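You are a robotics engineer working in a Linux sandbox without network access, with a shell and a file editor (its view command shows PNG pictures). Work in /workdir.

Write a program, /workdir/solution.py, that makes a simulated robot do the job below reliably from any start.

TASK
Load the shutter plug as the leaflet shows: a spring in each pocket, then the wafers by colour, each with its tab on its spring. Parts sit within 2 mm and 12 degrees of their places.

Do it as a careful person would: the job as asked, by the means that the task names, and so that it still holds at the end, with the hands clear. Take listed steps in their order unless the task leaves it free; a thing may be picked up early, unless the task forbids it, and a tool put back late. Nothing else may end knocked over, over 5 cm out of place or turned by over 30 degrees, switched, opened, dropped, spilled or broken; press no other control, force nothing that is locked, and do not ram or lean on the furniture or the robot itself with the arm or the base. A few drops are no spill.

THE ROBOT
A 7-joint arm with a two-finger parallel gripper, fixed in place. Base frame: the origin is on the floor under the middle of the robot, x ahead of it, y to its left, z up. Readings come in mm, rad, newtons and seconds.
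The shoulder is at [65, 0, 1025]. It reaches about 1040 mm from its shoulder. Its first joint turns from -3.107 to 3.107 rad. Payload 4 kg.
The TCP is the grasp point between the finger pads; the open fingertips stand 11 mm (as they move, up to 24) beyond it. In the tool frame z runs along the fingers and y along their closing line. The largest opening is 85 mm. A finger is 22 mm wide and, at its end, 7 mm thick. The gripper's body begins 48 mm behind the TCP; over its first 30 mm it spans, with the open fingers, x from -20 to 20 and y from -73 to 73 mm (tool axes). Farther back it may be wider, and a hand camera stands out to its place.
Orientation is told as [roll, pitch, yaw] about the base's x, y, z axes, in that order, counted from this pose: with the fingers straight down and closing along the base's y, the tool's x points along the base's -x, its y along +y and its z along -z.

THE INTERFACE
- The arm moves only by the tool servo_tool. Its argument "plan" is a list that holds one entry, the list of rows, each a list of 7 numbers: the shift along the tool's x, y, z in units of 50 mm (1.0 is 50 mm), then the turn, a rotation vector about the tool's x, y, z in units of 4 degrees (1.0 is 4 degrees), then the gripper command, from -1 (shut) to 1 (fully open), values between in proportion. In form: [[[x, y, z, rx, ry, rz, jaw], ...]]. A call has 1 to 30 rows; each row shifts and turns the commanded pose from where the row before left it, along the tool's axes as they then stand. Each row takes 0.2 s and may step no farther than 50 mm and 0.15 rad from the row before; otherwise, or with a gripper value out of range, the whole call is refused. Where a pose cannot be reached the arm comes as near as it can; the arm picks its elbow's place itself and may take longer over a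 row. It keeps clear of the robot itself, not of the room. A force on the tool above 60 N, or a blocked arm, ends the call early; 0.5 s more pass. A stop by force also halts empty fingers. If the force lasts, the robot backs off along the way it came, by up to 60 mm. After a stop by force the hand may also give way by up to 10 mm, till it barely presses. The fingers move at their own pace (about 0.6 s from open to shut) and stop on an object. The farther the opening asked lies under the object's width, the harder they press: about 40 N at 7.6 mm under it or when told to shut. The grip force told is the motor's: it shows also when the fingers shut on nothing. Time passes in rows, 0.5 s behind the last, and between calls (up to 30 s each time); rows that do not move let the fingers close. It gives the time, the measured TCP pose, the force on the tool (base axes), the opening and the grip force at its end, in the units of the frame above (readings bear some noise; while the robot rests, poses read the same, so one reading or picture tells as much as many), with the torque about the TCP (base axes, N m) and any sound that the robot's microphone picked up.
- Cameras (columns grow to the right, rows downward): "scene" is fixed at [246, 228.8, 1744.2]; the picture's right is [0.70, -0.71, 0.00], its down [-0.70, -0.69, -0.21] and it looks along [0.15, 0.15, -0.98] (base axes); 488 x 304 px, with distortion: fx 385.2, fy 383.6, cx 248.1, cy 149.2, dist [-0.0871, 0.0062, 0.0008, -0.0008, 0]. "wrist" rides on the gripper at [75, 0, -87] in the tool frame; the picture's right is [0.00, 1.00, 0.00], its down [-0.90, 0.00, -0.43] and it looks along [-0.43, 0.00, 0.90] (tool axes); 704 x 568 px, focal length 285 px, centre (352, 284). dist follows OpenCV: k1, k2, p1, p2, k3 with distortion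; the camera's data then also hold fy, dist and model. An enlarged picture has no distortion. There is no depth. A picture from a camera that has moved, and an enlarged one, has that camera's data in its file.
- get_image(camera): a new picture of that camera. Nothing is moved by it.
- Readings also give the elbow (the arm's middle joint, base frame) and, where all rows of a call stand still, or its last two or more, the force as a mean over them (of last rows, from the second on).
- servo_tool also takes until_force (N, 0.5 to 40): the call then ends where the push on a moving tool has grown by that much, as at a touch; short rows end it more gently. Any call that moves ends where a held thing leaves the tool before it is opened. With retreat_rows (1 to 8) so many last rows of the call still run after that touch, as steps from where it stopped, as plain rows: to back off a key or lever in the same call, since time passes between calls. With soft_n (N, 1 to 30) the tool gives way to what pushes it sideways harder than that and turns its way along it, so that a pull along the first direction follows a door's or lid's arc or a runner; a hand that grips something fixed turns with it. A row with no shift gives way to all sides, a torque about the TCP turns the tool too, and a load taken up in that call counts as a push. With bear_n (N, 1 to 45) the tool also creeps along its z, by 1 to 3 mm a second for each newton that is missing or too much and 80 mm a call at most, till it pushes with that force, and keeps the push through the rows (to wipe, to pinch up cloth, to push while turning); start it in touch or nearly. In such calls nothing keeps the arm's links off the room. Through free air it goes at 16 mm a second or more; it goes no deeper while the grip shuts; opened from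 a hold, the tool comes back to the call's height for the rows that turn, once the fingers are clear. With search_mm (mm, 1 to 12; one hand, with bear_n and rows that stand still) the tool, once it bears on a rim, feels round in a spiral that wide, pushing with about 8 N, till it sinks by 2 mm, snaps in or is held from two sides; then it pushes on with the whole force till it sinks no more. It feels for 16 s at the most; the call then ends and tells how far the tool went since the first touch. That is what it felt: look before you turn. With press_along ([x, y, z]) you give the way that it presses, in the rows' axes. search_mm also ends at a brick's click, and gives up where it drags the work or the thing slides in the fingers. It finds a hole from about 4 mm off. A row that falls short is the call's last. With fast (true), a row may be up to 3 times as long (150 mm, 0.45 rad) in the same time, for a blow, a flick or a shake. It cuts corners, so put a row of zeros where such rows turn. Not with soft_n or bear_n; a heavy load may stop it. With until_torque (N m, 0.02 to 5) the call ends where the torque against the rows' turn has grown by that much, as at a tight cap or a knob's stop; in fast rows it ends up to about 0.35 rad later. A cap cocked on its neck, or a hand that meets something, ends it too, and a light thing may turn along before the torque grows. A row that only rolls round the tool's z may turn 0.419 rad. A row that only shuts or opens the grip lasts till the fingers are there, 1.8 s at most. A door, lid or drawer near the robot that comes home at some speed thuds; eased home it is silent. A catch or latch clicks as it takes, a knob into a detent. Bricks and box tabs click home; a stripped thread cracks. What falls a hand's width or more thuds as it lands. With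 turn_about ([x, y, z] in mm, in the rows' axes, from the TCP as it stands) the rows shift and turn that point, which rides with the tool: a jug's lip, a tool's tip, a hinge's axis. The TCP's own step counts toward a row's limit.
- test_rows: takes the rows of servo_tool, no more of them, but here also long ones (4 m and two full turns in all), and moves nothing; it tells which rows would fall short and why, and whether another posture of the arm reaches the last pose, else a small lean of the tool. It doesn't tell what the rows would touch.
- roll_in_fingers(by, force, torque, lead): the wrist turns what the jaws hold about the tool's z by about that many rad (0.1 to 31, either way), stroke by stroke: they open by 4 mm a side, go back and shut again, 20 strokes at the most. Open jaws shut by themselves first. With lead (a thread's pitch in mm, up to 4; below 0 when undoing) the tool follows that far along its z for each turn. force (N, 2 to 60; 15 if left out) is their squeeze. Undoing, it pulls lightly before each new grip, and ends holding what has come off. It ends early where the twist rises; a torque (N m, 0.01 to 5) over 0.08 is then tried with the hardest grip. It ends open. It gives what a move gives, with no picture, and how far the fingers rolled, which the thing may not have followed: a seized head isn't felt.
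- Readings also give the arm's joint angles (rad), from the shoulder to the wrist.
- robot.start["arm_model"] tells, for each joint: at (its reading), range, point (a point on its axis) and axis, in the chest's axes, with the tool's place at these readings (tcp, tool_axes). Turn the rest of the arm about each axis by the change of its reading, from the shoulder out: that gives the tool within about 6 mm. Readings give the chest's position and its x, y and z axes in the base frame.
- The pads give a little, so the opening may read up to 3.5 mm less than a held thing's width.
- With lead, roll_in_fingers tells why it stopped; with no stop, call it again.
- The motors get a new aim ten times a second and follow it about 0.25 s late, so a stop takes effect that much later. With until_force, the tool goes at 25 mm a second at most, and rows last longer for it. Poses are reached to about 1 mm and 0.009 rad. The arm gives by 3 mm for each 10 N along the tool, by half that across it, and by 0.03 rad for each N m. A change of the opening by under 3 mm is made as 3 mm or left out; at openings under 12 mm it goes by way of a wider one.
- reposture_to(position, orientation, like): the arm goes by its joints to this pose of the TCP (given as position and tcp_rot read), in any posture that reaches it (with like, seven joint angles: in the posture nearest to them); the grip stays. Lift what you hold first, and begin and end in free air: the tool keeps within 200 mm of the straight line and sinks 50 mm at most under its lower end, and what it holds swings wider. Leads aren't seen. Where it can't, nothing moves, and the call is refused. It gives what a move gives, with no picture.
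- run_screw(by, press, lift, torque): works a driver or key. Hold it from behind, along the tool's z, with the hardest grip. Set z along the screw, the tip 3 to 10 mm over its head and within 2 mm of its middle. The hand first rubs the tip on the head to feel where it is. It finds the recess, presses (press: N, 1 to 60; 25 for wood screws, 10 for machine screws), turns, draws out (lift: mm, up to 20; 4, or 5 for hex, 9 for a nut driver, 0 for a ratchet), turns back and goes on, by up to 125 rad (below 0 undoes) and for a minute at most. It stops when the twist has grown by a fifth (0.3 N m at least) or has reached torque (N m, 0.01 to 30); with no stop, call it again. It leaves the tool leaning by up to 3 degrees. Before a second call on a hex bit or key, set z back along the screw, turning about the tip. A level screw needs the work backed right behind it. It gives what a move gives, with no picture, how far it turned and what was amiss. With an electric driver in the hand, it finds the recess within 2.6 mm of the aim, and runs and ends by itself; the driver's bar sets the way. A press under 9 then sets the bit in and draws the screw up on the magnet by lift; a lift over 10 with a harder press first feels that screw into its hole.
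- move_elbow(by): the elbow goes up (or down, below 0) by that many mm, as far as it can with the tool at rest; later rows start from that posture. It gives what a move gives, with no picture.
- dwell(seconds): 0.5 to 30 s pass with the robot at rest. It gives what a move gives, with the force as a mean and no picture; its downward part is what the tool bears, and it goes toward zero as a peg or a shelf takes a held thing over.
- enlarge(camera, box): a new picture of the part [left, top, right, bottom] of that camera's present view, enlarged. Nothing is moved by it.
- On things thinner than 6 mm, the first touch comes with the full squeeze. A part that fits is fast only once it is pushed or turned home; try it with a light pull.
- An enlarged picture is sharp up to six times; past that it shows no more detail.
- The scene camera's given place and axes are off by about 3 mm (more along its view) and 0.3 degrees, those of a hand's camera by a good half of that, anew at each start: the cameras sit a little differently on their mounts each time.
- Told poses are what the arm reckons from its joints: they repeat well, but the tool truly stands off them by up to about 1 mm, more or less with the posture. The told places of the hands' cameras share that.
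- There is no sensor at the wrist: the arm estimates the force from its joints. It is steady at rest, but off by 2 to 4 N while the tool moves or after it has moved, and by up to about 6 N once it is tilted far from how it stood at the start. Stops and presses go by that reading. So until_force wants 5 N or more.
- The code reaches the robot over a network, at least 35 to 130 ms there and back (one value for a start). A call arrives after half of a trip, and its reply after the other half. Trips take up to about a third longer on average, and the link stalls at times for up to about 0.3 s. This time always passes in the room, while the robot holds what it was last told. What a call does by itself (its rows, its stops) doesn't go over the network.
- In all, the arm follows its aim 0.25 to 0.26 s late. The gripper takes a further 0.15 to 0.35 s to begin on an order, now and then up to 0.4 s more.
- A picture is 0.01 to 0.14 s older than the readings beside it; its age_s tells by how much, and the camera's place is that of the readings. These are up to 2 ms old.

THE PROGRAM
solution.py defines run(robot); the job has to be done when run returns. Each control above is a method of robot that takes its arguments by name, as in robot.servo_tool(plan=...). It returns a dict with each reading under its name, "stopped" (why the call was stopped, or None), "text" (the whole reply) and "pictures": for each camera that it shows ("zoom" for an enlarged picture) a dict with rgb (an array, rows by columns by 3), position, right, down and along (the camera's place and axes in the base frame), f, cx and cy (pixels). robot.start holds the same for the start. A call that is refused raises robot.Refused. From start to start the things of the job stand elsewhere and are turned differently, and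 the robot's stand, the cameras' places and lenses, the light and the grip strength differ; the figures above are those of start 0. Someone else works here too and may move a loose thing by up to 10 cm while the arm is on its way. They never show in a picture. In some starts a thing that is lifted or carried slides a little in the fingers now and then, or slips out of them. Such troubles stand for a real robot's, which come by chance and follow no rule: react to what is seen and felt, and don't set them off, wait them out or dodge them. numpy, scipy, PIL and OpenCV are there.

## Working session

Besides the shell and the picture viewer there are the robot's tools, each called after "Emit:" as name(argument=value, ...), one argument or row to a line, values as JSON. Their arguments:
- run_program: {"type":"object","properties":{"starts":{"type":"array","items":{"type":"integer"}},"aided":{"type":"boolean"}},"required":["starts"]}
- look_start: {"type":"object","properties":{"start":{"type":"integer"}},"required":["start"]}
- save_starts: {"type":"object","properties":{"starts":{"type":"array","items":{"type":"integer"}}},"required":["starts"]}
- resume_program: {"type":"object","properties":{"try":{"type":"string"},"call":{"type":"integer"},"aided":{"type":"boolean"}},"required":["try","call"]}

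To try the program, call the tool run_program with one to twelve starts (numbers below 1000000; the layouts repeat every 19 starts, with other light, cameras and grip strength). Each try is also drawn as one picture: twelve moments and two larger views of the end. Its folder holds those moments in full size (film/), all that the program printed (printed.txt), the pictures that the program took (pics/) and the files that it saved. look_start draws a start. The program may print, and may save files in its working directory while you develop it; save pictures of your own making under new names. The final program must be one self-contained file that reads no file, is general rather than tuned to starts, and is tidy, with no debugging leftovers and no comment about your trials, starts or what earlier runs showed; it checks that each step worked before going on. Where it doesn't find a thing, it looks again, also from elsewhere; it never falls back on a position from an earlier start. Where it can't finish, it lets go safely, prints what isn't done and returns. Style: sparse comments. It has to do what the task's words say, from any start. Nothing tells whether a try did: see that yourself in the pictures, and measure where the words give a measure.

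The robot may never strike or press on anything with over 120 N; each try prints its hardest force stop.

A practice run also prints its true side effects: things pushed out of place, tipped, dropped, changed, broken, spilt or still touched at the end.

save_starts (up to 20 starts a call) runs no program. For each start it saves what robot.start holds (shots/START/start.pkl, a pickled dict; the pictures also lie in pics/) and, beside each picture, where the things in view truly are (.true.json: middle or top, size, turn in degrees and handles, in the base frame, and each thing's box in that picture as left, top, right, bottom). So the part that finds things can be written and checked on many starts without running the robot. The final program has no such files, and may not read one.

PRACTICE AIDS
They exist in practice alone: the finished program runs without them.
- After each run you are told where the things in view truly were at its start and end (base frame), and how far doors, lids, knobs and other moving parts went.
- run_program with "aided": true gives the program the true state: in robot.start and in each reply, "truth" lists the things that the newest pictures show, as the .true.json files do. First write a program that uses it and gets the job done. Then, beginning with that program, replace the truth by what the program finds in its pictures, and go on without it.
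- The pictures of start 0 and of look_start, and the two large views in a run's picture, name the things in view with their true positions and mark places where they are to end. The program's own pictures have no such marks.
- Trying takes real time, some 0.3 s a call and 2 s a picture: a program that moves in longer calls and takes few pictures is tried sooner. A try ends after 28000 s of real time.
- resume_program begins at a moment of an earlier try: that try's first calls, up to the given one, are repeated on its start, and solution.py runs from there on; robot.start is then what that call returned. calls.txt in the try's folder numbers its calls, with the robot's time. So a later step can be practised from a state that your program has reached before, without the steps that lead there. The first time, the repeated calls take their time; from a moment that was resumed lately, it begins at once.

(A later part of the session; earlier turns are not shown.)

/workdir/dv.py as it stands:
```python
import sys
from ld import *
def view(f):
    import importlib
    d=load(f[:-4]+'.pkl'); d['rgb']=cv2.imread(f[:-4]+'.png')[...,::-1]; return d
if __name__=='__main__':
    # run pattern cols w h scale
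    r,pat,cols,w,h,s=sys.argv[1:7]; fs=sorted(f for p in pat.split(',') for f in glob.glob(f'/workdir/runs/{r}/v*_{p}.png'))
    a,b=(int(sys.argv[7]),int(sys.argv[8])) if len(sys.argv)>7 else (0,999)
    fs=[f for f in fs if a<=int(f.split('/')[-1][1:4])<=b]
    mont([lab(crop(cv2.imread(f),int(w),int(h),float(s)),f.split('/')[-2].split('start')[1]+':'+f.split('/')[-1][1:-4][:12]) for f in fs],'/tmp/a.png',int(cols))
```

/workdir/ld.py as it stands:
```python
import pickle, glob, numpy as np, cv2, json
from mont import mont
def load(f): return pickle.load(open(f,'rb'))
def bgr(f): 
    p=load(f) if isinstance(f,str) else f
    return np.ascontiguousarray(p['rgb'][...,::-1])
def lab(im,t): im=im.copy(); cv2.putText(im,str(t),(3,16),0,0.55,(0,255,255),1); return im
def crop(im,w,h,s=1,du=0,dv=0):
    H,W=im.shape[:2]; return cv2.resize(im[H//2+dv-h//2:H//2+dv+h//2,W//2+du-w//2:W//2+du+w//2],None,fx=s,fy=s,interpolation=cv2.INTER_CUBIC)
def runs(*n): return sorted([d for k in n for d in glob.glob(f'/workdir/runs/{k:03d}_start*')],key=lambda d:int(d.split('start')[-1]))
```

Emit:
run_program(
  starts=[10,12,8,13],
)

```text
start 10: the program ran to its end; ended at 470 s after 159 calls; force stops 0; side effects: none; picture: runs/023_start10/film.png
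truly, at the start (base frame, mm): brass wafer middle [593.0, 293.0, 763.0], turned -42.0 degrees; spring holder middle [354.0, 488.0, 750.0], turned -45.0 degrees
truly, at the end (base frame, mm): copper wafer middle [652.0, 117.0, 741.0], turned 102.0 degrees; brass wafer middle [596.0, 231.0, 741.0], turned -12.0 degrees; steel wafer middle [637.0, 193.0, 741.0], turned 1.0 degrees; wafer spring middle [315.0, 404.0, 746.0], turned 174.0 degrees; steel wafer middle [598.0, 229.0, 743.0], turned -160.0 degrees; wafer spring middle [363.0, 354.0, 746.0], turned 34.0 degrees; copper wafer middle [657.0, 184.0, 741.0], turned 91.0 degrees; wafer spring middle [410.0, 396.0, 746.0], turned 64.0 degrees; brass wafer middle [575.0, 252.0, 741.0], turned -7.0 degrees; wafer holder middle [646.0, 243.0, 749.0], turned -42.0 degrees; shutter plug middle [495.0, 389.0, 776.0], turned -45.0 degrees; leaflet middle [597.0, 523.0, 873.0], turned -48.0 degrees; sealed carton middle [1090.0, 353.0, 837.0], turned -46.0 degrees

start 12: the program ran to its end; ended at 502 s after 172 calls; force stops 0; side effects: none; picture: runs/023_start12/film.png
truly, at the start (base frame, mm): spring holder middle [389.0, 453.0, 750.0], turned -45.0 degrees; shutter plug middle [530.0, 354.0, 776.0], turned -45.0 degrees
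truly, at the end (base frame, mm): copper wafer middle [638.0, 94.0, 743.0], turned -104.0 degrees; brass wafer middle [543.0, 126.0, 747.0], turned -27.0 degrees; steel wafer middle [597.0, 111.0, 752.0], turned -28.0 degrees; steel wafer middle [574.0, 127.0, 751.0], turned -28.0 degrees; copper wafer middle [634.0, 95.0, 741.0], turned 24.0 degrees; brass wafer middle [536.0, 148.0, 741.0], turned 63.0 degrees; wafer holder middle [607.0, 158.0, 749.0], turned -28.0 degrees; shutter plug middle [530.0, 354.0, 776.0], turned -45.0 degrees

start 8: the program ran to its end; ended at 476 s after 163 calls; force stops 0; side effects: none; picture: runs/023_start8/film.png
truly, at the start (base frame, mm): spring holder middle [388.0, 405.0, 750.0], turned -34.0 degrees
truly, at the end (base frame, mm): copper wafer middle [610.0, 274.0, 751.0], turned -13.0 degrees; wafer spring middle [361.0, 423.0, 762.0], turned -34.0 degrees; brass wafer middle [501.0, 284.0, 747.0], turned -11.0 degrees; steel wafer middle [524.0, 204.0, 741.0], turned -97.0 degrees; wafer spring middle [385.0, 432.0, 746.0], turned -179.0 degrees; steel wafer middle [516.0, 290.0, 741.0], turned -108.0 degrees; wafer spring middle [427.0, 352.0, 746.0], turned 102.0 degrees; copper wafer middle [571.0, 282.0, 741.0], turned -91.0 degrees; brass wafer middle [480.0, 270.0, 741.0], turned 78.0 degrees; wafer holder middle [552.0, 331.0, 749.0], turned -13.0 degrees; shutter plug middle [530.0, 495.0, 776.0], turned -45.0 degrees; spring holder middle [388.0, 405.0, 750.0], turned -34.0 degrees; leaflet middle [622.0, 702.0, 873.0], turned -55.0 degrees

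start 13: the program ran to its end; ended at 486 s after 166 calls; force stops 0; side effects: none; picture: runs/023_start13/film.png
truly, at the start (base frame, mm): brass wafer middle [558.0, 290.0, 763.0], turned -76.0 degrees; steel wafer middle [572.0, 236.0, 763.0], turned -76.0 degrees; steel wafer middle [565.0, 263.0, 763.0], turned -76.0 degrees; copper wafer middle [578.0, 208.0, 763.0], turned -76.0 degrees; brass wafer middle [551.0, 317.0, 763.0], turned -76.0 degrees; spring holder middle [283.0, 488.0, 750.0], turned -45.0 degrees; shutter plug middle [424.0, 389.0, 776.0], turned -45.0 degrees; leaflet middle [611.0, 517.0, 873.0], turned -48.0 degrees
truly, at the end (base frame, mm): copper wafer middle [536.0, 157.0, 741.0], turned -161.0 degrees; brass wafer middle [514.0, 279.0, 751.0], turned -76.0 degrees; steel wafer middle [528.0, 225.0, 751.0], turned -76.0 degrees; steel wafer middle [525.0, 239.0, 741.0], turned -3.0 degrees; copper wafer middle [577.0, 217.0, 760.0], turned -28.0 degrees; wafer spring middle [324.0, 419.0, 746.0], turned -4.0 degrees; brass wafer middle [519.0, 307.0, 746.0], turned -81.0 degrees; wafer holder middle [567.0, 249.0, 749.0], turned -76.0 degrees; shutter plug middle [424.0, 389.0, 776.0], turned -45.0 degrees; leaflet middle [611.0, 517.0, 873.0], turned -48.0 degrees
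```

```bash
cd /workdir; for r in runs/023_start*; do echo == $r; grep -v "^ *\[v\|^lower" $r/log.txt | cut -c1-140 | tr '\n' ';' | sed 's/wafer/\nwafer/g'; echo; done; python3 dv.py '023_start1[03]' w0,w1 16 160 500 0.72
```

```text
== runs/023_start10
mount [ 75.89  -0.15 -89.71] 0.9096385542168675;plug [495.82 386.6  774.95] -44.790307319344706 1.0;fit (array([494.9 , 388.48, 776.79]), -44.814991391062996, 0.9532710280373832);fit (array([494.72, 388.62, 776.93]), -44.81593008224519, 0.9333333333333333);rack (array([645.37, 243.79, 759.86]), 137.0, 0.9506703615188599);
wafer 0 brass;gap 2.0 17.4 39.6;still 2.0;still 2.0;still 2.0;slow 2.0;slow 2.0;slow 2.0;fast 2.0;fast 2.0;fast 2.0;
wafer 1 brass;gap 2.0 17.3 118.1;slow 2.0;slow 2.0;slow 2.0;fast 2.0;fast 2.0;fast 2.0;still 2.0;still 2.0;still 2.0;
wafer 2 steel;gap 2.0 17.2 196.3;fast 2.0;fast 2.0;fast 2.0;still 2.0;still 2.0;still 2.0;slow 2.0;slow 2.0;slow 2.0;
wafer 3 steel;gap 2.0 17.6 279.4;still 2.0;still 2.0;still 2.0;slow 2.0;slow 2.0;slow 2.0;fast 2.0;fast 2.0;fast 2.0;
wafer 4 copper;gap 2.0 17.3 363.2;slow 2.0;slow 2.0;slow 2.0;fast 2.0;fast 2.0;fast 2.0;still 2.0;still 2.0;still 2.0;
wafer 5 copper;gap 2.0 17.3 449.0;fast 2.0;   STOP 464.5 stopped in row 21: the held thing left the tool; the commanded pose is now the measured one [690.7, 187.2, 828.8] 0.0;MISSED fast 11.600000000000023 stopped in row 21: the held thing left the tool; the commanded pose is now the measured one;real time 280.8634581565857;
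== runs/023_start12
mount [ 72.53   0.84 -84.03] 0.6686746987951807;plug [530.16 351.3  771.68] -45.04759717203565 0.9207650273224044;fit (array([528.64, 352.35, 773.58]), -45.18281986470191, 0.8473520249221184);fit (array([528.55, 352.36, 773.97]), -45.1849314412702, 0.8412698412698413);rack (array([606.61, 161.41, 756.78]), 151.0, 0.8667536377906799);
wafer 0 brass;gap 1.9 32.2 32.9;still 1.9;still 1.9;still 1.9;slow 1.9;slow 1.9;slow 1.9;fast 1.9;fast 1.9;fast 1.9;
wafer 1 brass;gap 1.9 32.2 113.3;slow 1.9;slow 1.9;slow 1.9;fast 1.9;fast 1.9;fast 1.9;still 1.9;still 1.9;still 1.9;
wafer 2 steel;gap 1.9 32.1 195.1;fast 1.9;fast 1.9;fast 1.9;still 1.9;still 1.9;still 1.9;slow 1.9;slow 1.9;slow 1.9;
wafer 3 steel;gap 1.9 32.4 274.6;still 1.9;still 1.9;still 1.9;slow 1.9;slow 1.9;slow 1.9;fast 1.9;fast 1.9;fast 1.9;
wafer 4 copper;gap 1.9 31.8 356.0;slow 1.9;slow 1.9;slow 1.9;fast 1.9;fast 1.9;fast 1.9;still 1.9;still 1.9;still 1.9;
wafer 5 copper;gap 1.9 32.3 436.3;fast 1.9;fast 1.9;fast 1.9;still 1.9;still 1.9;still 1.9;slow 1.9;slow 1.9;slow 1.9;real time 277.3750627040863;
== runs/023_start13
mount [ 74.82   0.66 -88.26] 1.0;plug [423.73 389.32 773.78] -45.17439705424722 0.991304347826087;fit (array([423.25, 388.76, 775.57]), -45.115428200900865, 0.9626168224299065);fit (array([423.39, 388.9 , 775.69]), -45.09626884746981, 0.9396825396825397);rack (array([565.45, 249.93, 758.63]), 104.0, 0.9136267304420471);
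wafer 0 brass;gap 1.9 22.3 32.5;still 1.9;still 1.9;still 1.9;slow 1.9;slow 1.9;slow 1.9;fast 1.9;fast 1.9;fast 1.9;
wafer 1 brass;gap 1.9 21.6 113.8;slow 1.9;slow 1.9;slow 1.9;fast 1.9;fast 1.9;fast 1.9;still 1.9;still 1.9;still 1.9;
wafer 2 steel;gap 1.9 22.5 195.5;fast 1.9;fast 1.9;fast 1.9;still 1.9;still 1.9;still 1.9;slow 1.9;slow 1.9;slow 1.9;
wafer 3 steel;gap 1.9 22.4 272.9;still 1.9;still 1.9;still 1.9;slow 1.9;slow 1.9;slow 1.9;fast 1.9;fast 1.9;fast 1.9;
wafer 4 copper;gap 1.9 22.1 351.5;slow 1.9;slow 1.9;slow 1.9;fast 1.9;fast 1.2;fast 1.2;still 1.2;   STOP 401.5 stopped in row 3: the held thing left the tool; the commanded pose is now the measured one [573.0, 207.2, 828.1] 0.0;MISSED still 8.199999999999989 stopped in row 3: the held thing left the tool; the commanded pose is now the measured one;
wafer 5 copper;gap 1.9 22.1 419.6;fast 1.9;fast 1.9;fast 1.9;still 1.9;still 1.9;still 1.9;slow 1.9;slow 1.9;slow 1.9;real time 283.145765542984;
== runs/023_start8
mount [ 75.93  -1.94 -86.88] 0.9578313253012049;plug [531.28 495.35 775.11] -45.02510632681825 1.0;fit (array([530.57, 495.72, 776.78]), -45.019287978856624, 0.9492063492063492);fit (array([530.55, 495.75, 776.7 ]), -45.01026015285984, 0.9333333333333333);rack (array([552.82, 334.88, 759.74]), 167.0, 0.8756164312362671);
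wafer 0 brass;gap 2.0 29.3 33.6;still 2.0;still 2.0;still 2.0;slow 2.0;slow 2.0;slow 2.0;fast 2.0;fast 2.0;   STOP 88.1 stopped in row 4: the held thing left the tool; the commanded pose is now the measured one [453.6, 212.0, 830.6] 0.0;MISSED fast 13.599999999999994 stopped in row 4: the held thing left the tool; the commanded pose is now the measured one;
wafer 1 brass;gap 2.0 29.4 108.8;slow 2.0;slow 2.0;slow 2.0;fast 2.0;fast 2.0;fast 2.0;still 2.0;still 2.0;still 2.0;
wafer 2 steel;gap 2.0 29.8 186.2;fast 2.0;fast 2.0;fast 2.0;still 2.0;still 2.0;still 2.0;slow 2.0;slow 2.0;slow 2.0;
wafer 3 steel;gap 2.0 28.5 268.3;still 2.0;still 2.0;still 2.0;slow 2.0;slow 2.0;slow 2.0;   STOP 313.8 stopped in row 20: the held thing left the tool; the commanded pose is now the measured one [544.8, 243.2, 829.4] 0.0;MISSED fast 4.600000000000023 stopped in row 20: the held thing left the tool; the commanded pose is now the measured one;
wafer 4 copper;gap 2.0 29.3 328.8;slow 2.0;slow 2.0;slow 2.0;fast 2.0;fast 2.0;fast 2.0;still 2.0;still 2.0;still 2.0;
wafer 5 copper;gap 2.0 29.4 409.7;fast 2.0;fast 2.0;fast 2.0;still 2.0;still 2.0;still 2.0;slow 2.0;slow 2.0;slow 2.0;real time 280.65786695480347;
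```

View /tmp/a.png

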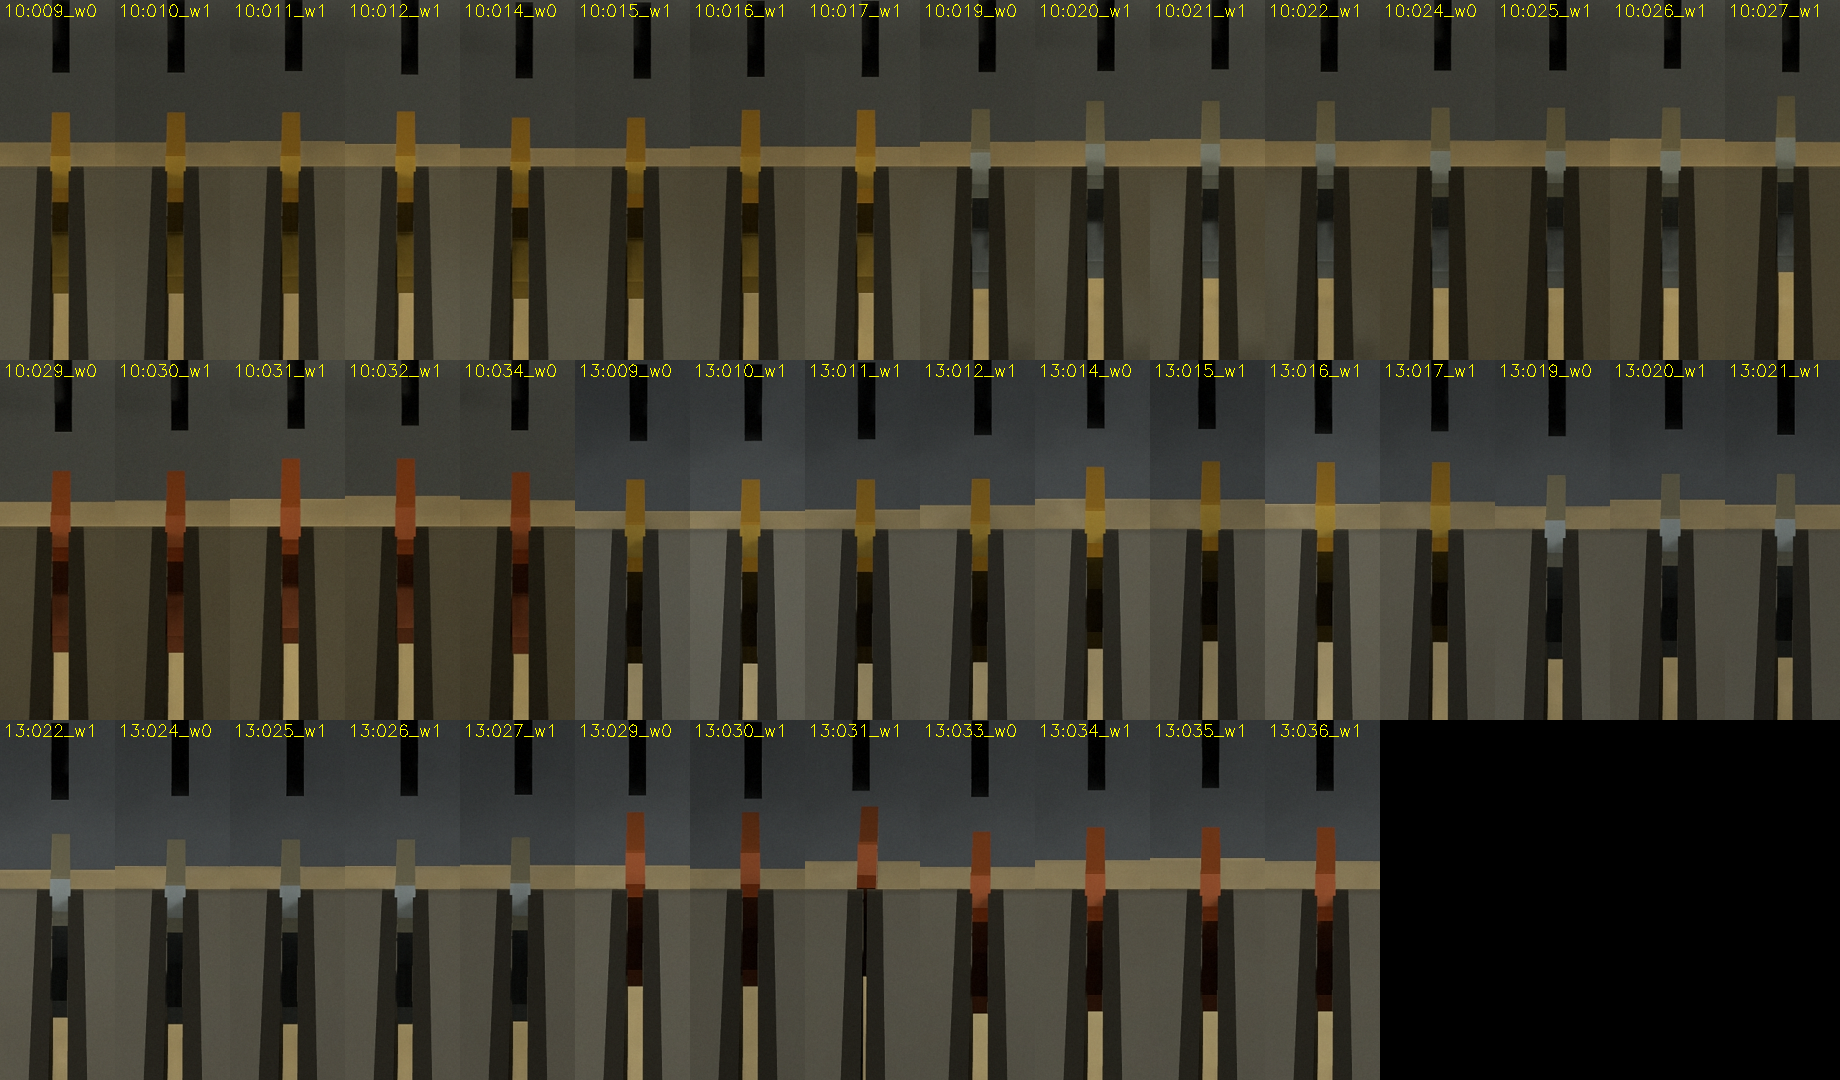

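```bash
cd /workdir; python3 dv.py '023_start12' w0,w1 12 160 500 0.72; cp /tmp/a.png /tmp/b.png; python3 dv.py '023_start8' w0,w1 12 160 500 0.72; python3 -c "
import cv2,numpy as np
cv2.imwrite('/tmp/a.png',np.vstack([cv2.imread('/tmp/b.png'),cv2.imread('/tmp/a.png')]))"
```

```text
(no output)
```

View /tmp/a.png

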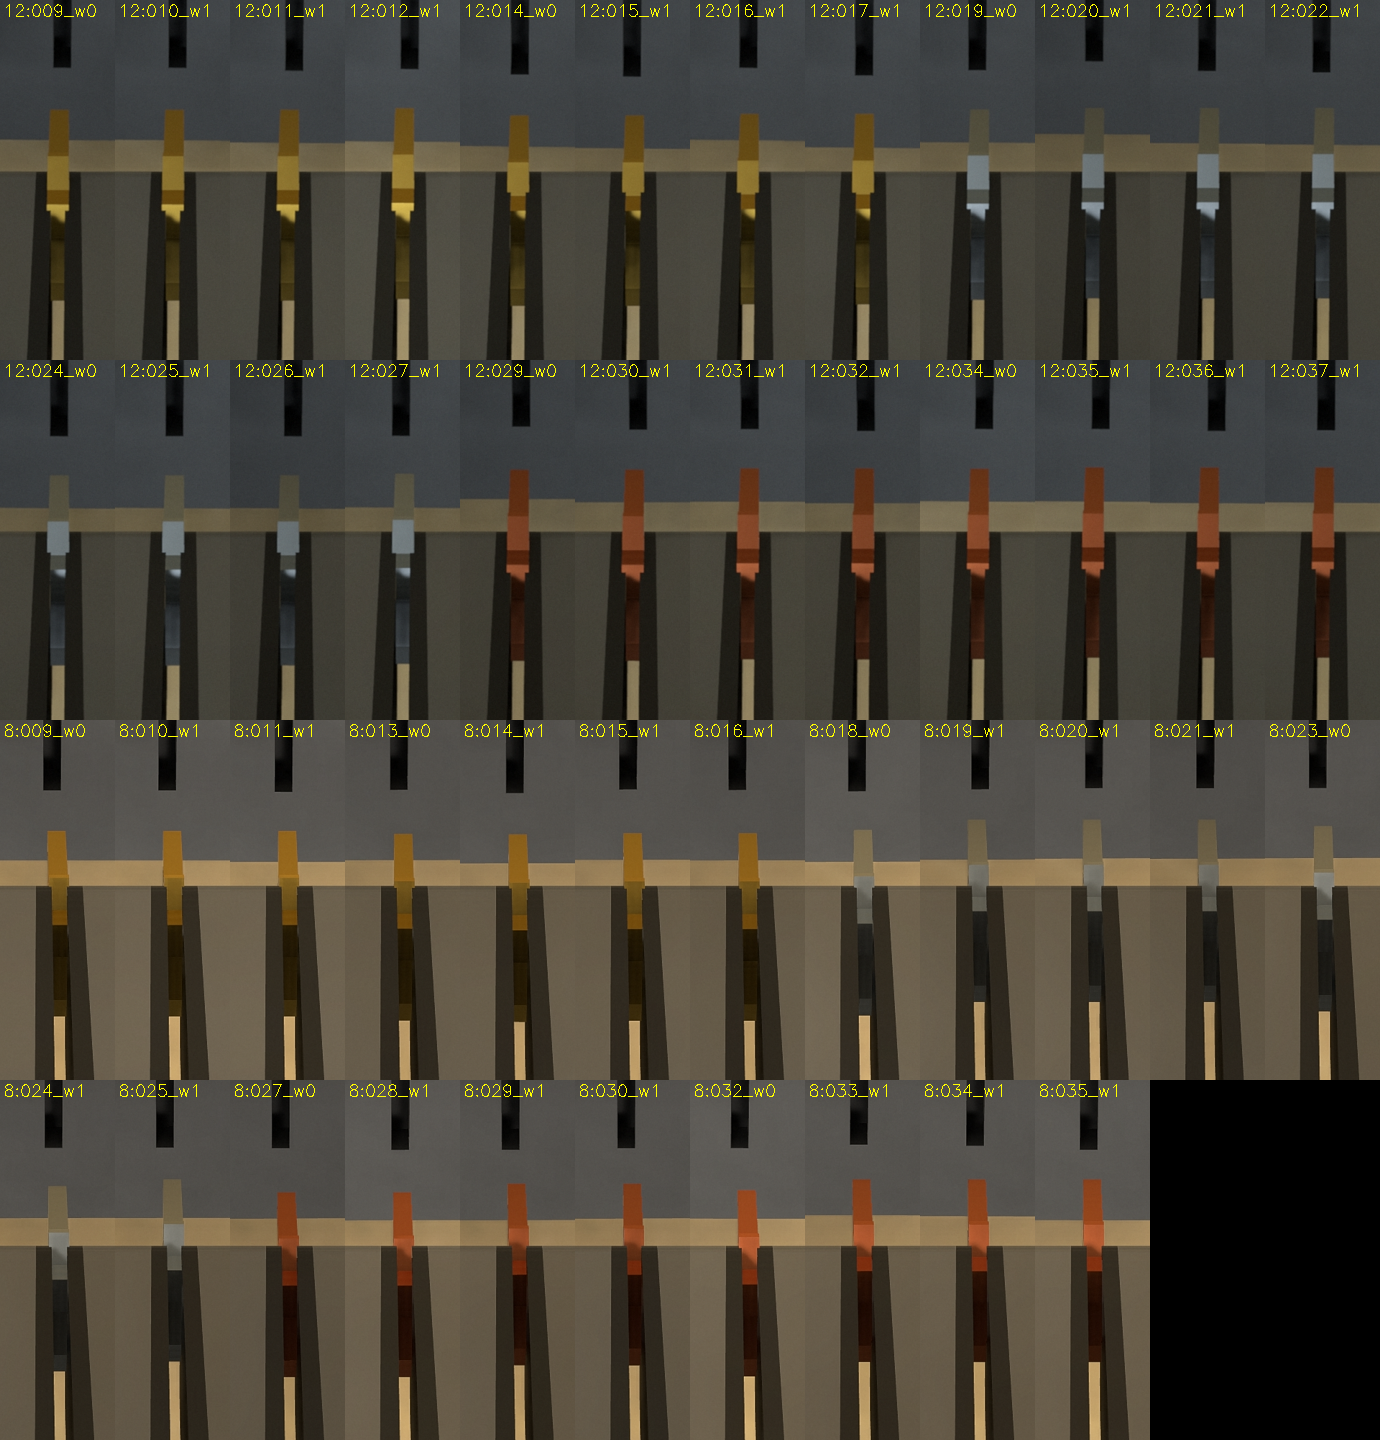

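```bash
cd /workdir; cat build.sh; cat src/a_head.py; cat src/b_see.py
```

```text
#!/bin/bash
cd /workdir
if [ "$1" = final ]; then cat src/a_head.py src/b_see.py src/c_arm.py src/d_job.py | grep -v '#D$' > solution.py
else cat src/a_head.py src/b_see.py src/c_arm.py src/d_job.py $1 src/z_dev.py > solution.py; fi
python3 -m py_compile solution.py && wc -l solution.py
"""Loads the shutter plug: six springs into the pockets, then six wafers by colour."""
import cv2
import numpy as np
from scipy.ndimage import distance_transform_edt, gaussian_filter1d, map_coordinates
from scipy.optimize import least_squares
from scipy.spatial.transform import Rotation as Rot

FLIP = np.diag([-1.0, 1.0, -1.0])
UP = np.array([0.0, 0.0, 1.0])
CAM_AT = np.array([75.1, 0.0, -87.9])
CAM_AXES = np.array([[0, 1, 0], [-0.9025, 0, -0.4307], [-0.4307, 0, 0.9025]]).T
TIP = 24.0


def rz(deg):
    return Rot.from_euler('z', deg, degrees=True).as_matrix()


def down(yaw, lean=0.0):
    return rz(yaw) @ FLIP @ Rot.from_euler('y', lean, degrees=True).as_matrix()


def wrap(deg):
    return (deg + 180) % 360 - 180


def unit(v):
    return v / np.linalg.norm(v, axis=-1, keepdims=True)


def blur(img, sigma):
    return cv2.GaussianBlur(img, (0, 0), sigma)


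class View:
    """A picture with its camera's place."""

    def __init__(self, pic, at, axes):
        self.rgb = pic['rgb'].astype(np.float32)
        self.grey = self.rgb.mean(2)
        self.f = np.array([pic['f'], pic.get('fy', pic['f'])])
        self.c = np.array([pic['cx'], pic['cy']]) - 0.5
        self.at, self.axes = np.asarray(at, float), axes

    def px(self, points):
        q = (np.asarray(points) - self.at) @ self.axes
        return self.c + self.f * q[..., :2] / np.maximum(q[..., 2:], 1e-3)

    def ray(self, uv):
        return self.axes @ np.append((np.asarray(uv) - self.c) / self.f, 1.0)

    def lift(self, point, z):
        """The point at height z on the line of sight through the given one."""
        return self.at + (point - self.at) * (z - self.at[2]) / (point[2] - self.at[2])

    def sample(self, points, img=None):
        uv = self.px(points).astype(np.float32)
        return cv2.remap(self.rgb if img is None else img, uv[..., 0], uv[..., 1], cv2.INTER_LINEAR,
                         borderMode=cv2.BORDER_REPLICATE)

    def inside(self, points, margin=0):
        uv = self.px(points)
        return ((uv >= margin) & (uv < np.array(self.grey.shape[::-1]) - 1 - margin)).all(-1)


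def edge_offsets(img, uv, normal, span):
    """Where brightness rises most steeply along each normal, and how steeply."""
    t = np.arange(-span, span + 0.01, 0.5)
    line = uv[:, None] + normal[:, None] * t[None, :, None]
    side = normal[:, None, ::-1] * [-1, 1]
    profile = np.mean([map_coordinates(img, (line + k * side).T[::-1], order=1, mode='nearest').T
                       for k in (-2, -1, 0, 1, 2)], axis=0)
    rise = gaussian_filter1d(profile, 2, axis=1, order=1, mode='nearest') * 2
    k, i = np.clip(rise.argmax(1), 1, len(t) - 2), np.arange(len(uv))
    a, b, c = rise[i, k - 1], rise[i, k], rise[i, k + 1]
    return t[k] + 0.5 * np.clip(0.5 * (a - c) / np.minimum(a - 2 * b + c, -1e-9), -1, 1), b


def fit_edges(view, model, x, reach, stiff=0.0, light=None):
    """Fits model(x) -> (edge points, steps toward their bright side); x[:3] is a shift.

    Returns x and the share of the points that lie on an edge.
    """
    img = np.log((view.grey if light is None else light) + 12)

    def shown(x):
        points, steps = model(x)
        uv = view.px(points)
        return uv, unit(view.px(points + 0.02 * steps) - uv)

    x = np.array(x, float)
    if reach:
        gy, gx = (np.clip(g, -0.04, 0.04) for g in np.gradient(blur(img, 2.5)))
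        uv, normal = shown(x)
        shifts = np.mgrid[-reach:reach + 1:3, -reach:reach + 1:3].reshape(2, -1).T
        u, v = np.clip(uv.round().astype(int) + shifts[:, None], 0, np.array(img.shape[::-1]) - 1).T
        best = shifts[(gx[v, u].T @ normal[:, 0] + gy[v, u].T @ normal[:, 1]).argmax()]
        depth = (model(x)[0].mean(0) - view.at) @ view.axes[:, 2]
        x[:3] += view.axes[:, :2] @ (best / view.f) * depth
    start = x.copy()
    for span in (9, 5, 3):
        uv, normal = shown(x)
        off, rise = edge_offsets(img, uv, normal, span)
        seen = (rise > 0.015) & view.inside(model(x)[0], 3)
        if seen.sum() < 12:
            return x, 0.0
        goal = uv + normal * off[:, None]
        misfit = lambda x: ((view.px(model(x)[0]) - goal) * normal).sum(1)[seen]
        x = least_squares(lambda x: np.append(misfit(x), stiff * (x - start)), x, loss='cauchy', f_scale=0.7).x
    return x, float((abs(misfit(x)) < 1.2).sum() / len(seen))


def find_mount(pic):
    """The hand camera's true place in the tool frame, from the side faces of the shut fingers."""
    rows = []
    for s in (-1, 1):
        rows += [(s * 5.7, z, -s, 0) for z in np.arange(-11, 6, 0.5)]
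        rows += [(s * 5.7, z, s, 0) for z in np.arange(14, 20, 0.5)]
        rows += [(s * y, -13.35, 0, 1) for y in np.arange(1.6, 5.3, 0.2)]
        rows += [(s * y, 20.7, 0, 1) for y in np.arange(0.1, 5.3, 0.3)]
    rows = np.array(rows)
    points, steps = np.insert(rows[:, :2], 0, 11, axis=1), np.insert(rows[:, 2:], 0, 0, axis=1)
    model = lambda x: (points * [1, 1 + x[3] / 5.7, 1] + x[:3], steps)
    view = View(pic, CAM_AT, CAM_AXES)
    x, share = max((fit_edges(view, model, [-d / 2, 0, d, 0], 90) for d in (0, -3, 3)), key=lambda fit: fit[1])
    return CAM_AT - x[:3], share, x


PITCH, PLUG_R, POCKET_Y, AXIS_HEIGHT = 6.5, 11.0, 7.8, 36.0


def side_of(slot):
    return 1 if slot % 2 == 0 else -1


def slot_edges(slots):
    """Rims of the slots and pockets in the plug's frame: x from the blue end, y to the first pocket."""
    rows = []
    for slot in slots:
        x, s = (slot - 2.5) * PITCH, side_of(slot)
        for y in np.arange(-5.5, 5.3, 0.5):
            rows.append((x - s * 1.3, s * y, -s, 0))
            if abs(y) > 3.9:
                rows.append((x + s * 1.3, s * y, s, 0))
        rows += [(x + d, -s * 6.05, 0, -s) for d in (-0.7, -0.35, 0, 0.35, 0.7)]
        for a in np.radians(np.arange(-130, 131, 10)):
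            rows.append((x + 2.3 * np.sin(a), s * (POCKET_Y + 2.3 * np.cos(a)), np.sin(a), s * np.cos(a)))
    x, y, nx, ny = np.array(rows).T
    z = np.sqrt(PLUG_R ** 2 - y ** 2)
    return np.stack([x, y, z], 1), np.stack([nx, ny, -ny * y / z], 1)


def fit_plug(view, centre, yaw, reach, slots=range(6), stiff=0.0):
    points, steps = slot_edges(slots)
    facing = (unit(points * [0, 1, 1]) * unit((view.at - centre) @ rz(yaw))).sum(1) > 0.3
    points, steps = points[facing], steps[facing]
    x, share = fit_edges(view, lambda x: (points @ rz(x[3]).T + x[:3], steps @ rz(x[3]).T), [*centre, yaw], reach,
                         stiff * np.array([0, 0, 1, 1]))
    return x[:3], x[3], share


class Map:
    """A picture laid flat on the level plane through centre; its axes are turned by yaw."""

    def __init__(self, view, centre, yaw, half, res):
        self.centre, self.axes, self.res = np.array(centre, float), rz(yaw)[:, :2], res
        self.mid = np.round(np.broadcast_to(half, 2) / res)
        cols, rows = np.meshgrid(np.arange(2 * self.mid[0] + 1), np.arange(2 * self.mid[1] + 1))
        self.points = self.place(np.stack([cols, rows], -1))
        shrink = res * view.f[0] / np.linalg.norm(self.centre - view.at)
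        self.rgb = view.sample(self.points, blur(view.rgb, 0.4 * shrink) if shrink > 1.3 else None)
        self.grey = self.rgb.mean(2)
        self.seen = view.inside(self.points)

    def place(self, cell):
        return self.centre + (np.asarray(cell) - self.mid) * self.res @ self.axes.T

    def away(self, point):
        return np.linalg.norm((self.points - point)[..., :2], axis=-1)

    def disc(self, width):
        return cv2.getStructuringElement(cv2.MORPH_ELLIPSE, (int(width / self.res) | 1,) * 2)


def warmth(rgb):
    return np.log((rgb[..., 0] + 4) / (rgb[..., 2] + 4))


def peaks(score, least, apart, most=40):
    """Local maxima as (score, [column, row]), the best first."""
    score, found = score.copy(), []
    while len(found) < most:
        _, top, _, cell = cv2.minMaxLoc(score)
        if top < least:
            break
        found.append((top, np.array(cell, float)))
        cv2.circle(score, cell, int(apart), -1e9, -1)
    return found


def turned(shape, deg, half, res):
    """A square template of shape(x, y), turned by deg."""
    t = np.arange(-round(half / res), round(half / res) + 1) * res
    x, y = np.meshgrid(t, t)
    c, s = np.cos(np.radians(deg)), np.sin(np.radians(deg))
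    return shape(c * x + s * y, c * y - s * x).astype(np.float32)


def best_turn(img, shape, angles, half, res, allowed=None):
    """(score, cell, angle) where the turned template answers most strongly."""
    best = (-np.inf, None, None)
    for deg in angles:
        score = cv2.filter2D(img, -1, turned(shape, deg, half, res), borderType=cv2.BORDER_REPLICATE)
        _, top, _, cell = cv2.minMaxLoc(score, None if allowed is None else allowed.astype(np.uint8))
        if top > best[0]:
            best = (top, np.array(cell, float), deg)
    return best


def contrast(inner, outer):
    """A template that gives the mean over inner less the mean over the rest of outer."""
    rest = outer & ~inner
    return inner / inner.sum() - rest / rest.sum()


def blue_spots(view, bench):
    """Places that may be the plug's blue end, the nearest to the robot first."""
    flat = Map(view, np.append(view.at[:2], bench + 45), 0, 450, 1.5)
    blue = (warmth(flat.rgb) < -0.55) & (flat.rgb[..., 2] > 45) & flat.seen
    count, _, stats, cells = cv2.connectedComponentsWithStats(blue.astype(np.uint8))
    spots = [flat.place(cells[k]) for k in range(1, count) if 40 < stats[k, cv2.CC_STAT_AREA] * flat.res ** 2 < 600]
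    return sorted(spots, key=np.linalg.norm)


def slot_pattern(x, y):
    holes = np.zeros(x.shape, bool)
    for slot in range(6):
        dx = x - (slot - 2.5) * PITCH
        holes |= (abs(dx) < 1.3) & (abs(y) < 6) | (np.hypot(dx, y - side_of(slot) * POCKET_Y) < 2.3)
    return contrast(holes, (abs(x) < 21) & (abs(y) < 10.5))


def rough_plug(view, ring):
    """Centre and yaw of the slot pattern beside the blue end."""
    flat = Map(view, ring, 0, 60, 0.4)
    _, cell, yaw = best_turn(-np.log(flat.grey + 12), slot_pattern, range(0, 180, 3), 24, flat.res,
                             abs(flat.away(ring) - 26) < 10)
    centre = flat.place(cell)
    if (centre - ring) @ rz(yaw)[:, 0] < 0:
        yaw -= 180
    return centre - 9 * UP, yaw


class Wood:
    """Tells the bench top from the things on it by its colour."""

    def __init__(self, rgb):
        warm = warmth(rgb)
        wood = warm > np.percentile(warm, 70) - 0.2
        self.warm, self.level = np.median(warm[wood]), np.median(rgb.mean(-1)[wood])

    def other(self, flat):
        rgb = blur(flat.rgb, 0.8)
        return ((warmth(rgb) < self.warm - 0.27) | (rgb.mean(2) < 0.4 * self.level)) & flat.seen

    def dark(self, flat):
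        return self.other(flat) & (flat.grey < 0.85 * self.level)

    def paper(self, flat):
        return (warmth(flat.rgb) < self.warm - 0.2) & (flat.grey > 1.15 * self.level) & flat.seen


def glints(flat, wood):
    """How much fine bright wire there is round each cell."""
    blue = flat.rgb[..., 2]
    wire = cv2.morphologyEx(blur(blue, 0.6), cv2.MORPH_TOPHAT, flat.disc(1.7)) / wood.level
    return blur(wire, 1.3 / flat.res)


def spring_spots(view, bench, wood):
    """(score, place) of what may be springs on the bench."""
    middle = view.lift(view.at + view.ray(np.array(view.grey.shape[::-1]) / 2), bench + 8)
    flat = Map(view, middle, 0, 0.68 * (view.at[2] - bench) * 704 / view.f[0], 0.33)
    paper, other = wood.paper(flat), wood.other(flat)
    spots = []
    for score, cell in peaks(glints(flat, wood) * view.inside(flat.points, 8), 0.04, 10 / flat.res, 25):
        near = (flat.away(flat.place(cell)) < 35) & flat.seen
        if paper[near].mean() < 0.08 and other[near].mean() < 0.85:
            spots.append((score, flat.place(cell)))
    return spots


def ring_at(view, near, reach):
    """Centre of the coil seen end-on at the height of near, and how clearly it shows."""
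    flat = Map(view, near, 0, reach + 4, 0.08)
    img = np.log(blur(flat.rgb[..., 2], 0.8) + 12)
    shape = lambda x, y: contrast(abs(np.hypot(x, y) - 1.8) < 0.27, abs(np.hypot(x, y) - 1.8) < 0.85)
    _, cell, _ = best_turn(img, shape, [0], 2.8, flat.res, flat.away(near) < reach)
    a = np.radians(np.arange(0, 360, 10))
    band = lambda *radii: np.mean([map_coordinates(img, cell[::-1, None] + r / flat.res * np.array(
        [np.sin(a), np.cos(a)]), order=1) for r in radii], axis=0)
    rise = band(1.65, 1.8, 1.95) - (band(0.9, 1.1) + band(2.4, 2.6)) / 2
    return flat.place(cell), np.percentile(rise, 25)


def coil_at(view, near, reach, wood):
    """Centre and yaw of a spring that lies on its side, and how clearly it shows."""
    flat = Map(view, near, 0, reach + 9, 0.15)
    blue = flat.rgb[..., 2]
    wire = np.minimum(cv2.morphologyEx(blur(blue, 0.6), cv2.MORPH_TOPHAT, flat.disc(1.7)) / wood.level, 0.2)
    shape = lambda x, y: contrast((abs(x) < 5.5) & (abs(y) < 2.1), (abs(x) < 7.5) & (abs(y) < 4.1))
    score, cell, yaw = best_turn(wire, shape, range(0, 180, 3), 8.6, flat.res, flat.away(near) < reach)
    return flat.place(cell), yaw, score


def pocket_shine(view, top):
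    """How bright a ring in a pocket's mouth is beside the plug round it."""
    flat = Map(view, top, 0, 8, 0.1)
    img = np.log(flat.grey + 12)
    a = np.radians(np.arange(0, 360, 10))
    cells = np.mgrid[-8:9, -8:9].reshape(2, -1, 1) + flat.mid[0] + 1.8 / flat.res * np.array([[np.sin(a)], [np.cos(a)]])
    return np.percentile(map_coordinates(img, cells, order=1), 25, axis=1).max() - np.median(img)


def room_map(flat, things):
    """Gives the distance of points from the nearest thing in a map; below 0 inside one."""
    room = flat.res * (distance_transform_edt(~things) - distance_transform_edt(things))
    if not things.any():
        room[:] = 99
    cell = lambda points: ((points - flat.centre) @ flat.axes / flat.res + flat.mid)[..., ::-1].T
    return lambda points: map_coordinates(room, cell(np.atleast_2d(points)), order=1, mode='nearest')


def leaflet_area(flat, wood):
    """The part of a map that the standing leaflet covers."""
    paper = cv2.morphologyEx(wood.paper(flat).astype(np.uint8), cv2.MORPH_OPEN, flat.disc(14))
    area = np.zeros_like(paper)
    paper[flat.points[..., :2] @ unit(flat.centre[:2]) < np.linalg.norm(flat.centre[:2])] = 0
    if paper.any():
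        cv2.fillConvexPoly(area, cv2.convexHull(cv2.findNonZero(paper)), 1)
    return area > 0


RACK_HEIGHT, RACK_PITCH, WAFER_TOP = 19.0, 28.0, 34.0


def rack_shape(x, y):
    ends = contrast((abs(abs(x) - 76) < 10) & (abs(y) < 18), (abs(abs(x) - 81) < 15) & (abs(y) < 28))
    return (ends + contrast((abs(x) < 86) & (abs(y) < 18), (abs(x) < 96) & (abs(y) < 28))) / 2


def find_rack(view, near, wood):
    """Centre of the top and yaw of the long dark wafer rack, or None."""
    flat = Map(view, near, 0, 330, 2.0)
    dark = cv2.morphologyEx(wood.dark(flat).astype(np.uint8), cv2.MORPH_CLOSE, flat.disc(18)).astype(np.float32)
    on_bench = blur((flat.seen & ~wood.other(flat)).astype(np.float32), 60 / flat.res) > 0.4
    _, cell, yaw = best_turn(dark, rack_shape, range(0, 180, 4), 101, flat.res, on_bench)
    score, cell, yaw = best_turn(dark, rack_shape, np.arange(yaw - 3, yaw + 3.1), 101, flat.res,
                                 flat.away(flat.place(cell)) < 15)
    return (flat.place(cell), yaw, score) if score > 0.62 else None


def metal_of(rgb, neutral):
    """Names a wafer's colour, given a grey thing's colour in the same light."""
    r, g, b = np.log((np.asarray(rgb) + 3) / (np.asarray(neutral) + 3))
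    if r - b < 0.35:
        return 'steel'
    return 'copper' if r - g > 0.45 * (r - b) else 'brass'


def wafer_from_above(view, near, yaw):
    """The wafer that stands in the rack near a place: (top's middle, yaw, side of its tab, metal) or None."""
    flat = Map(view, near, yaw, 20, 0.2)
    neutral = np.median(flat.rgb[flat.away(near) < 10], axis=0)
    bright = np.log((flat.rgb + 8) / (neutral + 8)).max(2).clip(0, 0.4)
    shape = lambda x, y: contrast((abs(x) < 1) & (abs(y) < 7), (abs(x) < 2.2) & (abs(y) < 8.3))
    score, cell, turn = best_turn(bright, shape, range(-12, 13, 2), 9, flat.res,
                                  (blur(bright, 4 / flat.res) < 0.15) & (flat.away(near) < 10))
    if score < 0.15:
        return None
    rows = [(s, y, -s, 0) for s in (-1, 1) for y in np.arange(-6.5, 6.6, 0.5)]
    rows = np.array(rows + [(x, s * 7.0, 0, -s) for s in (-1, 1) for x in np.arange(-0.6, 0.61, 0.15)])
    points, steps = np.insert(rows[:, :2], 2, -1.5, axis=1), np.insert(rows[:, 2:], 2, 0, axis=1)
    x, share = fit_edges(view, lambda x: (points @ rz(x[3]).T + x[:3], steps @ rz(x[3]).T),
                         [*flat.place(cell), yaw + turn], 0, np.array([0, 0, 30, 0]), view.rgb.max(2))
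    if share < 0.3:
        return None
    centre, yaw = x[:3], x[3]
    # The tab shifts the outline toward one edge of the rack.
    probes = np.array([[(u, s * 17.6, RACK_HEIGHT - WAFER_TOP) for u in range(-8, 9)] for s in (1, -1)])
    probes = probes @ rz(yaw).T + centre
    beyond = abs(np.median(warmth(view.sample(probes)), axis=1) - warmth(neutral)) > 0.25
    tab = np.sign((np.where(beyond, 1, -1) * view.inside(probes).all(1)) @ [1, -1])
    top = Map(view, centre, yaw, (0.6, 6.6), 0.1).rgb.reshape(-1, 3)
    top = np.median(top[np.argsort(top.max(1))[:len(top) // 2]], axis=0)
    return centre - tab * 1.3 * rz(yaw)[:, 1], yaw, tab, metal_of(top, neutral), dict(score=score, share=share, top=top, neutral=neutral)
```

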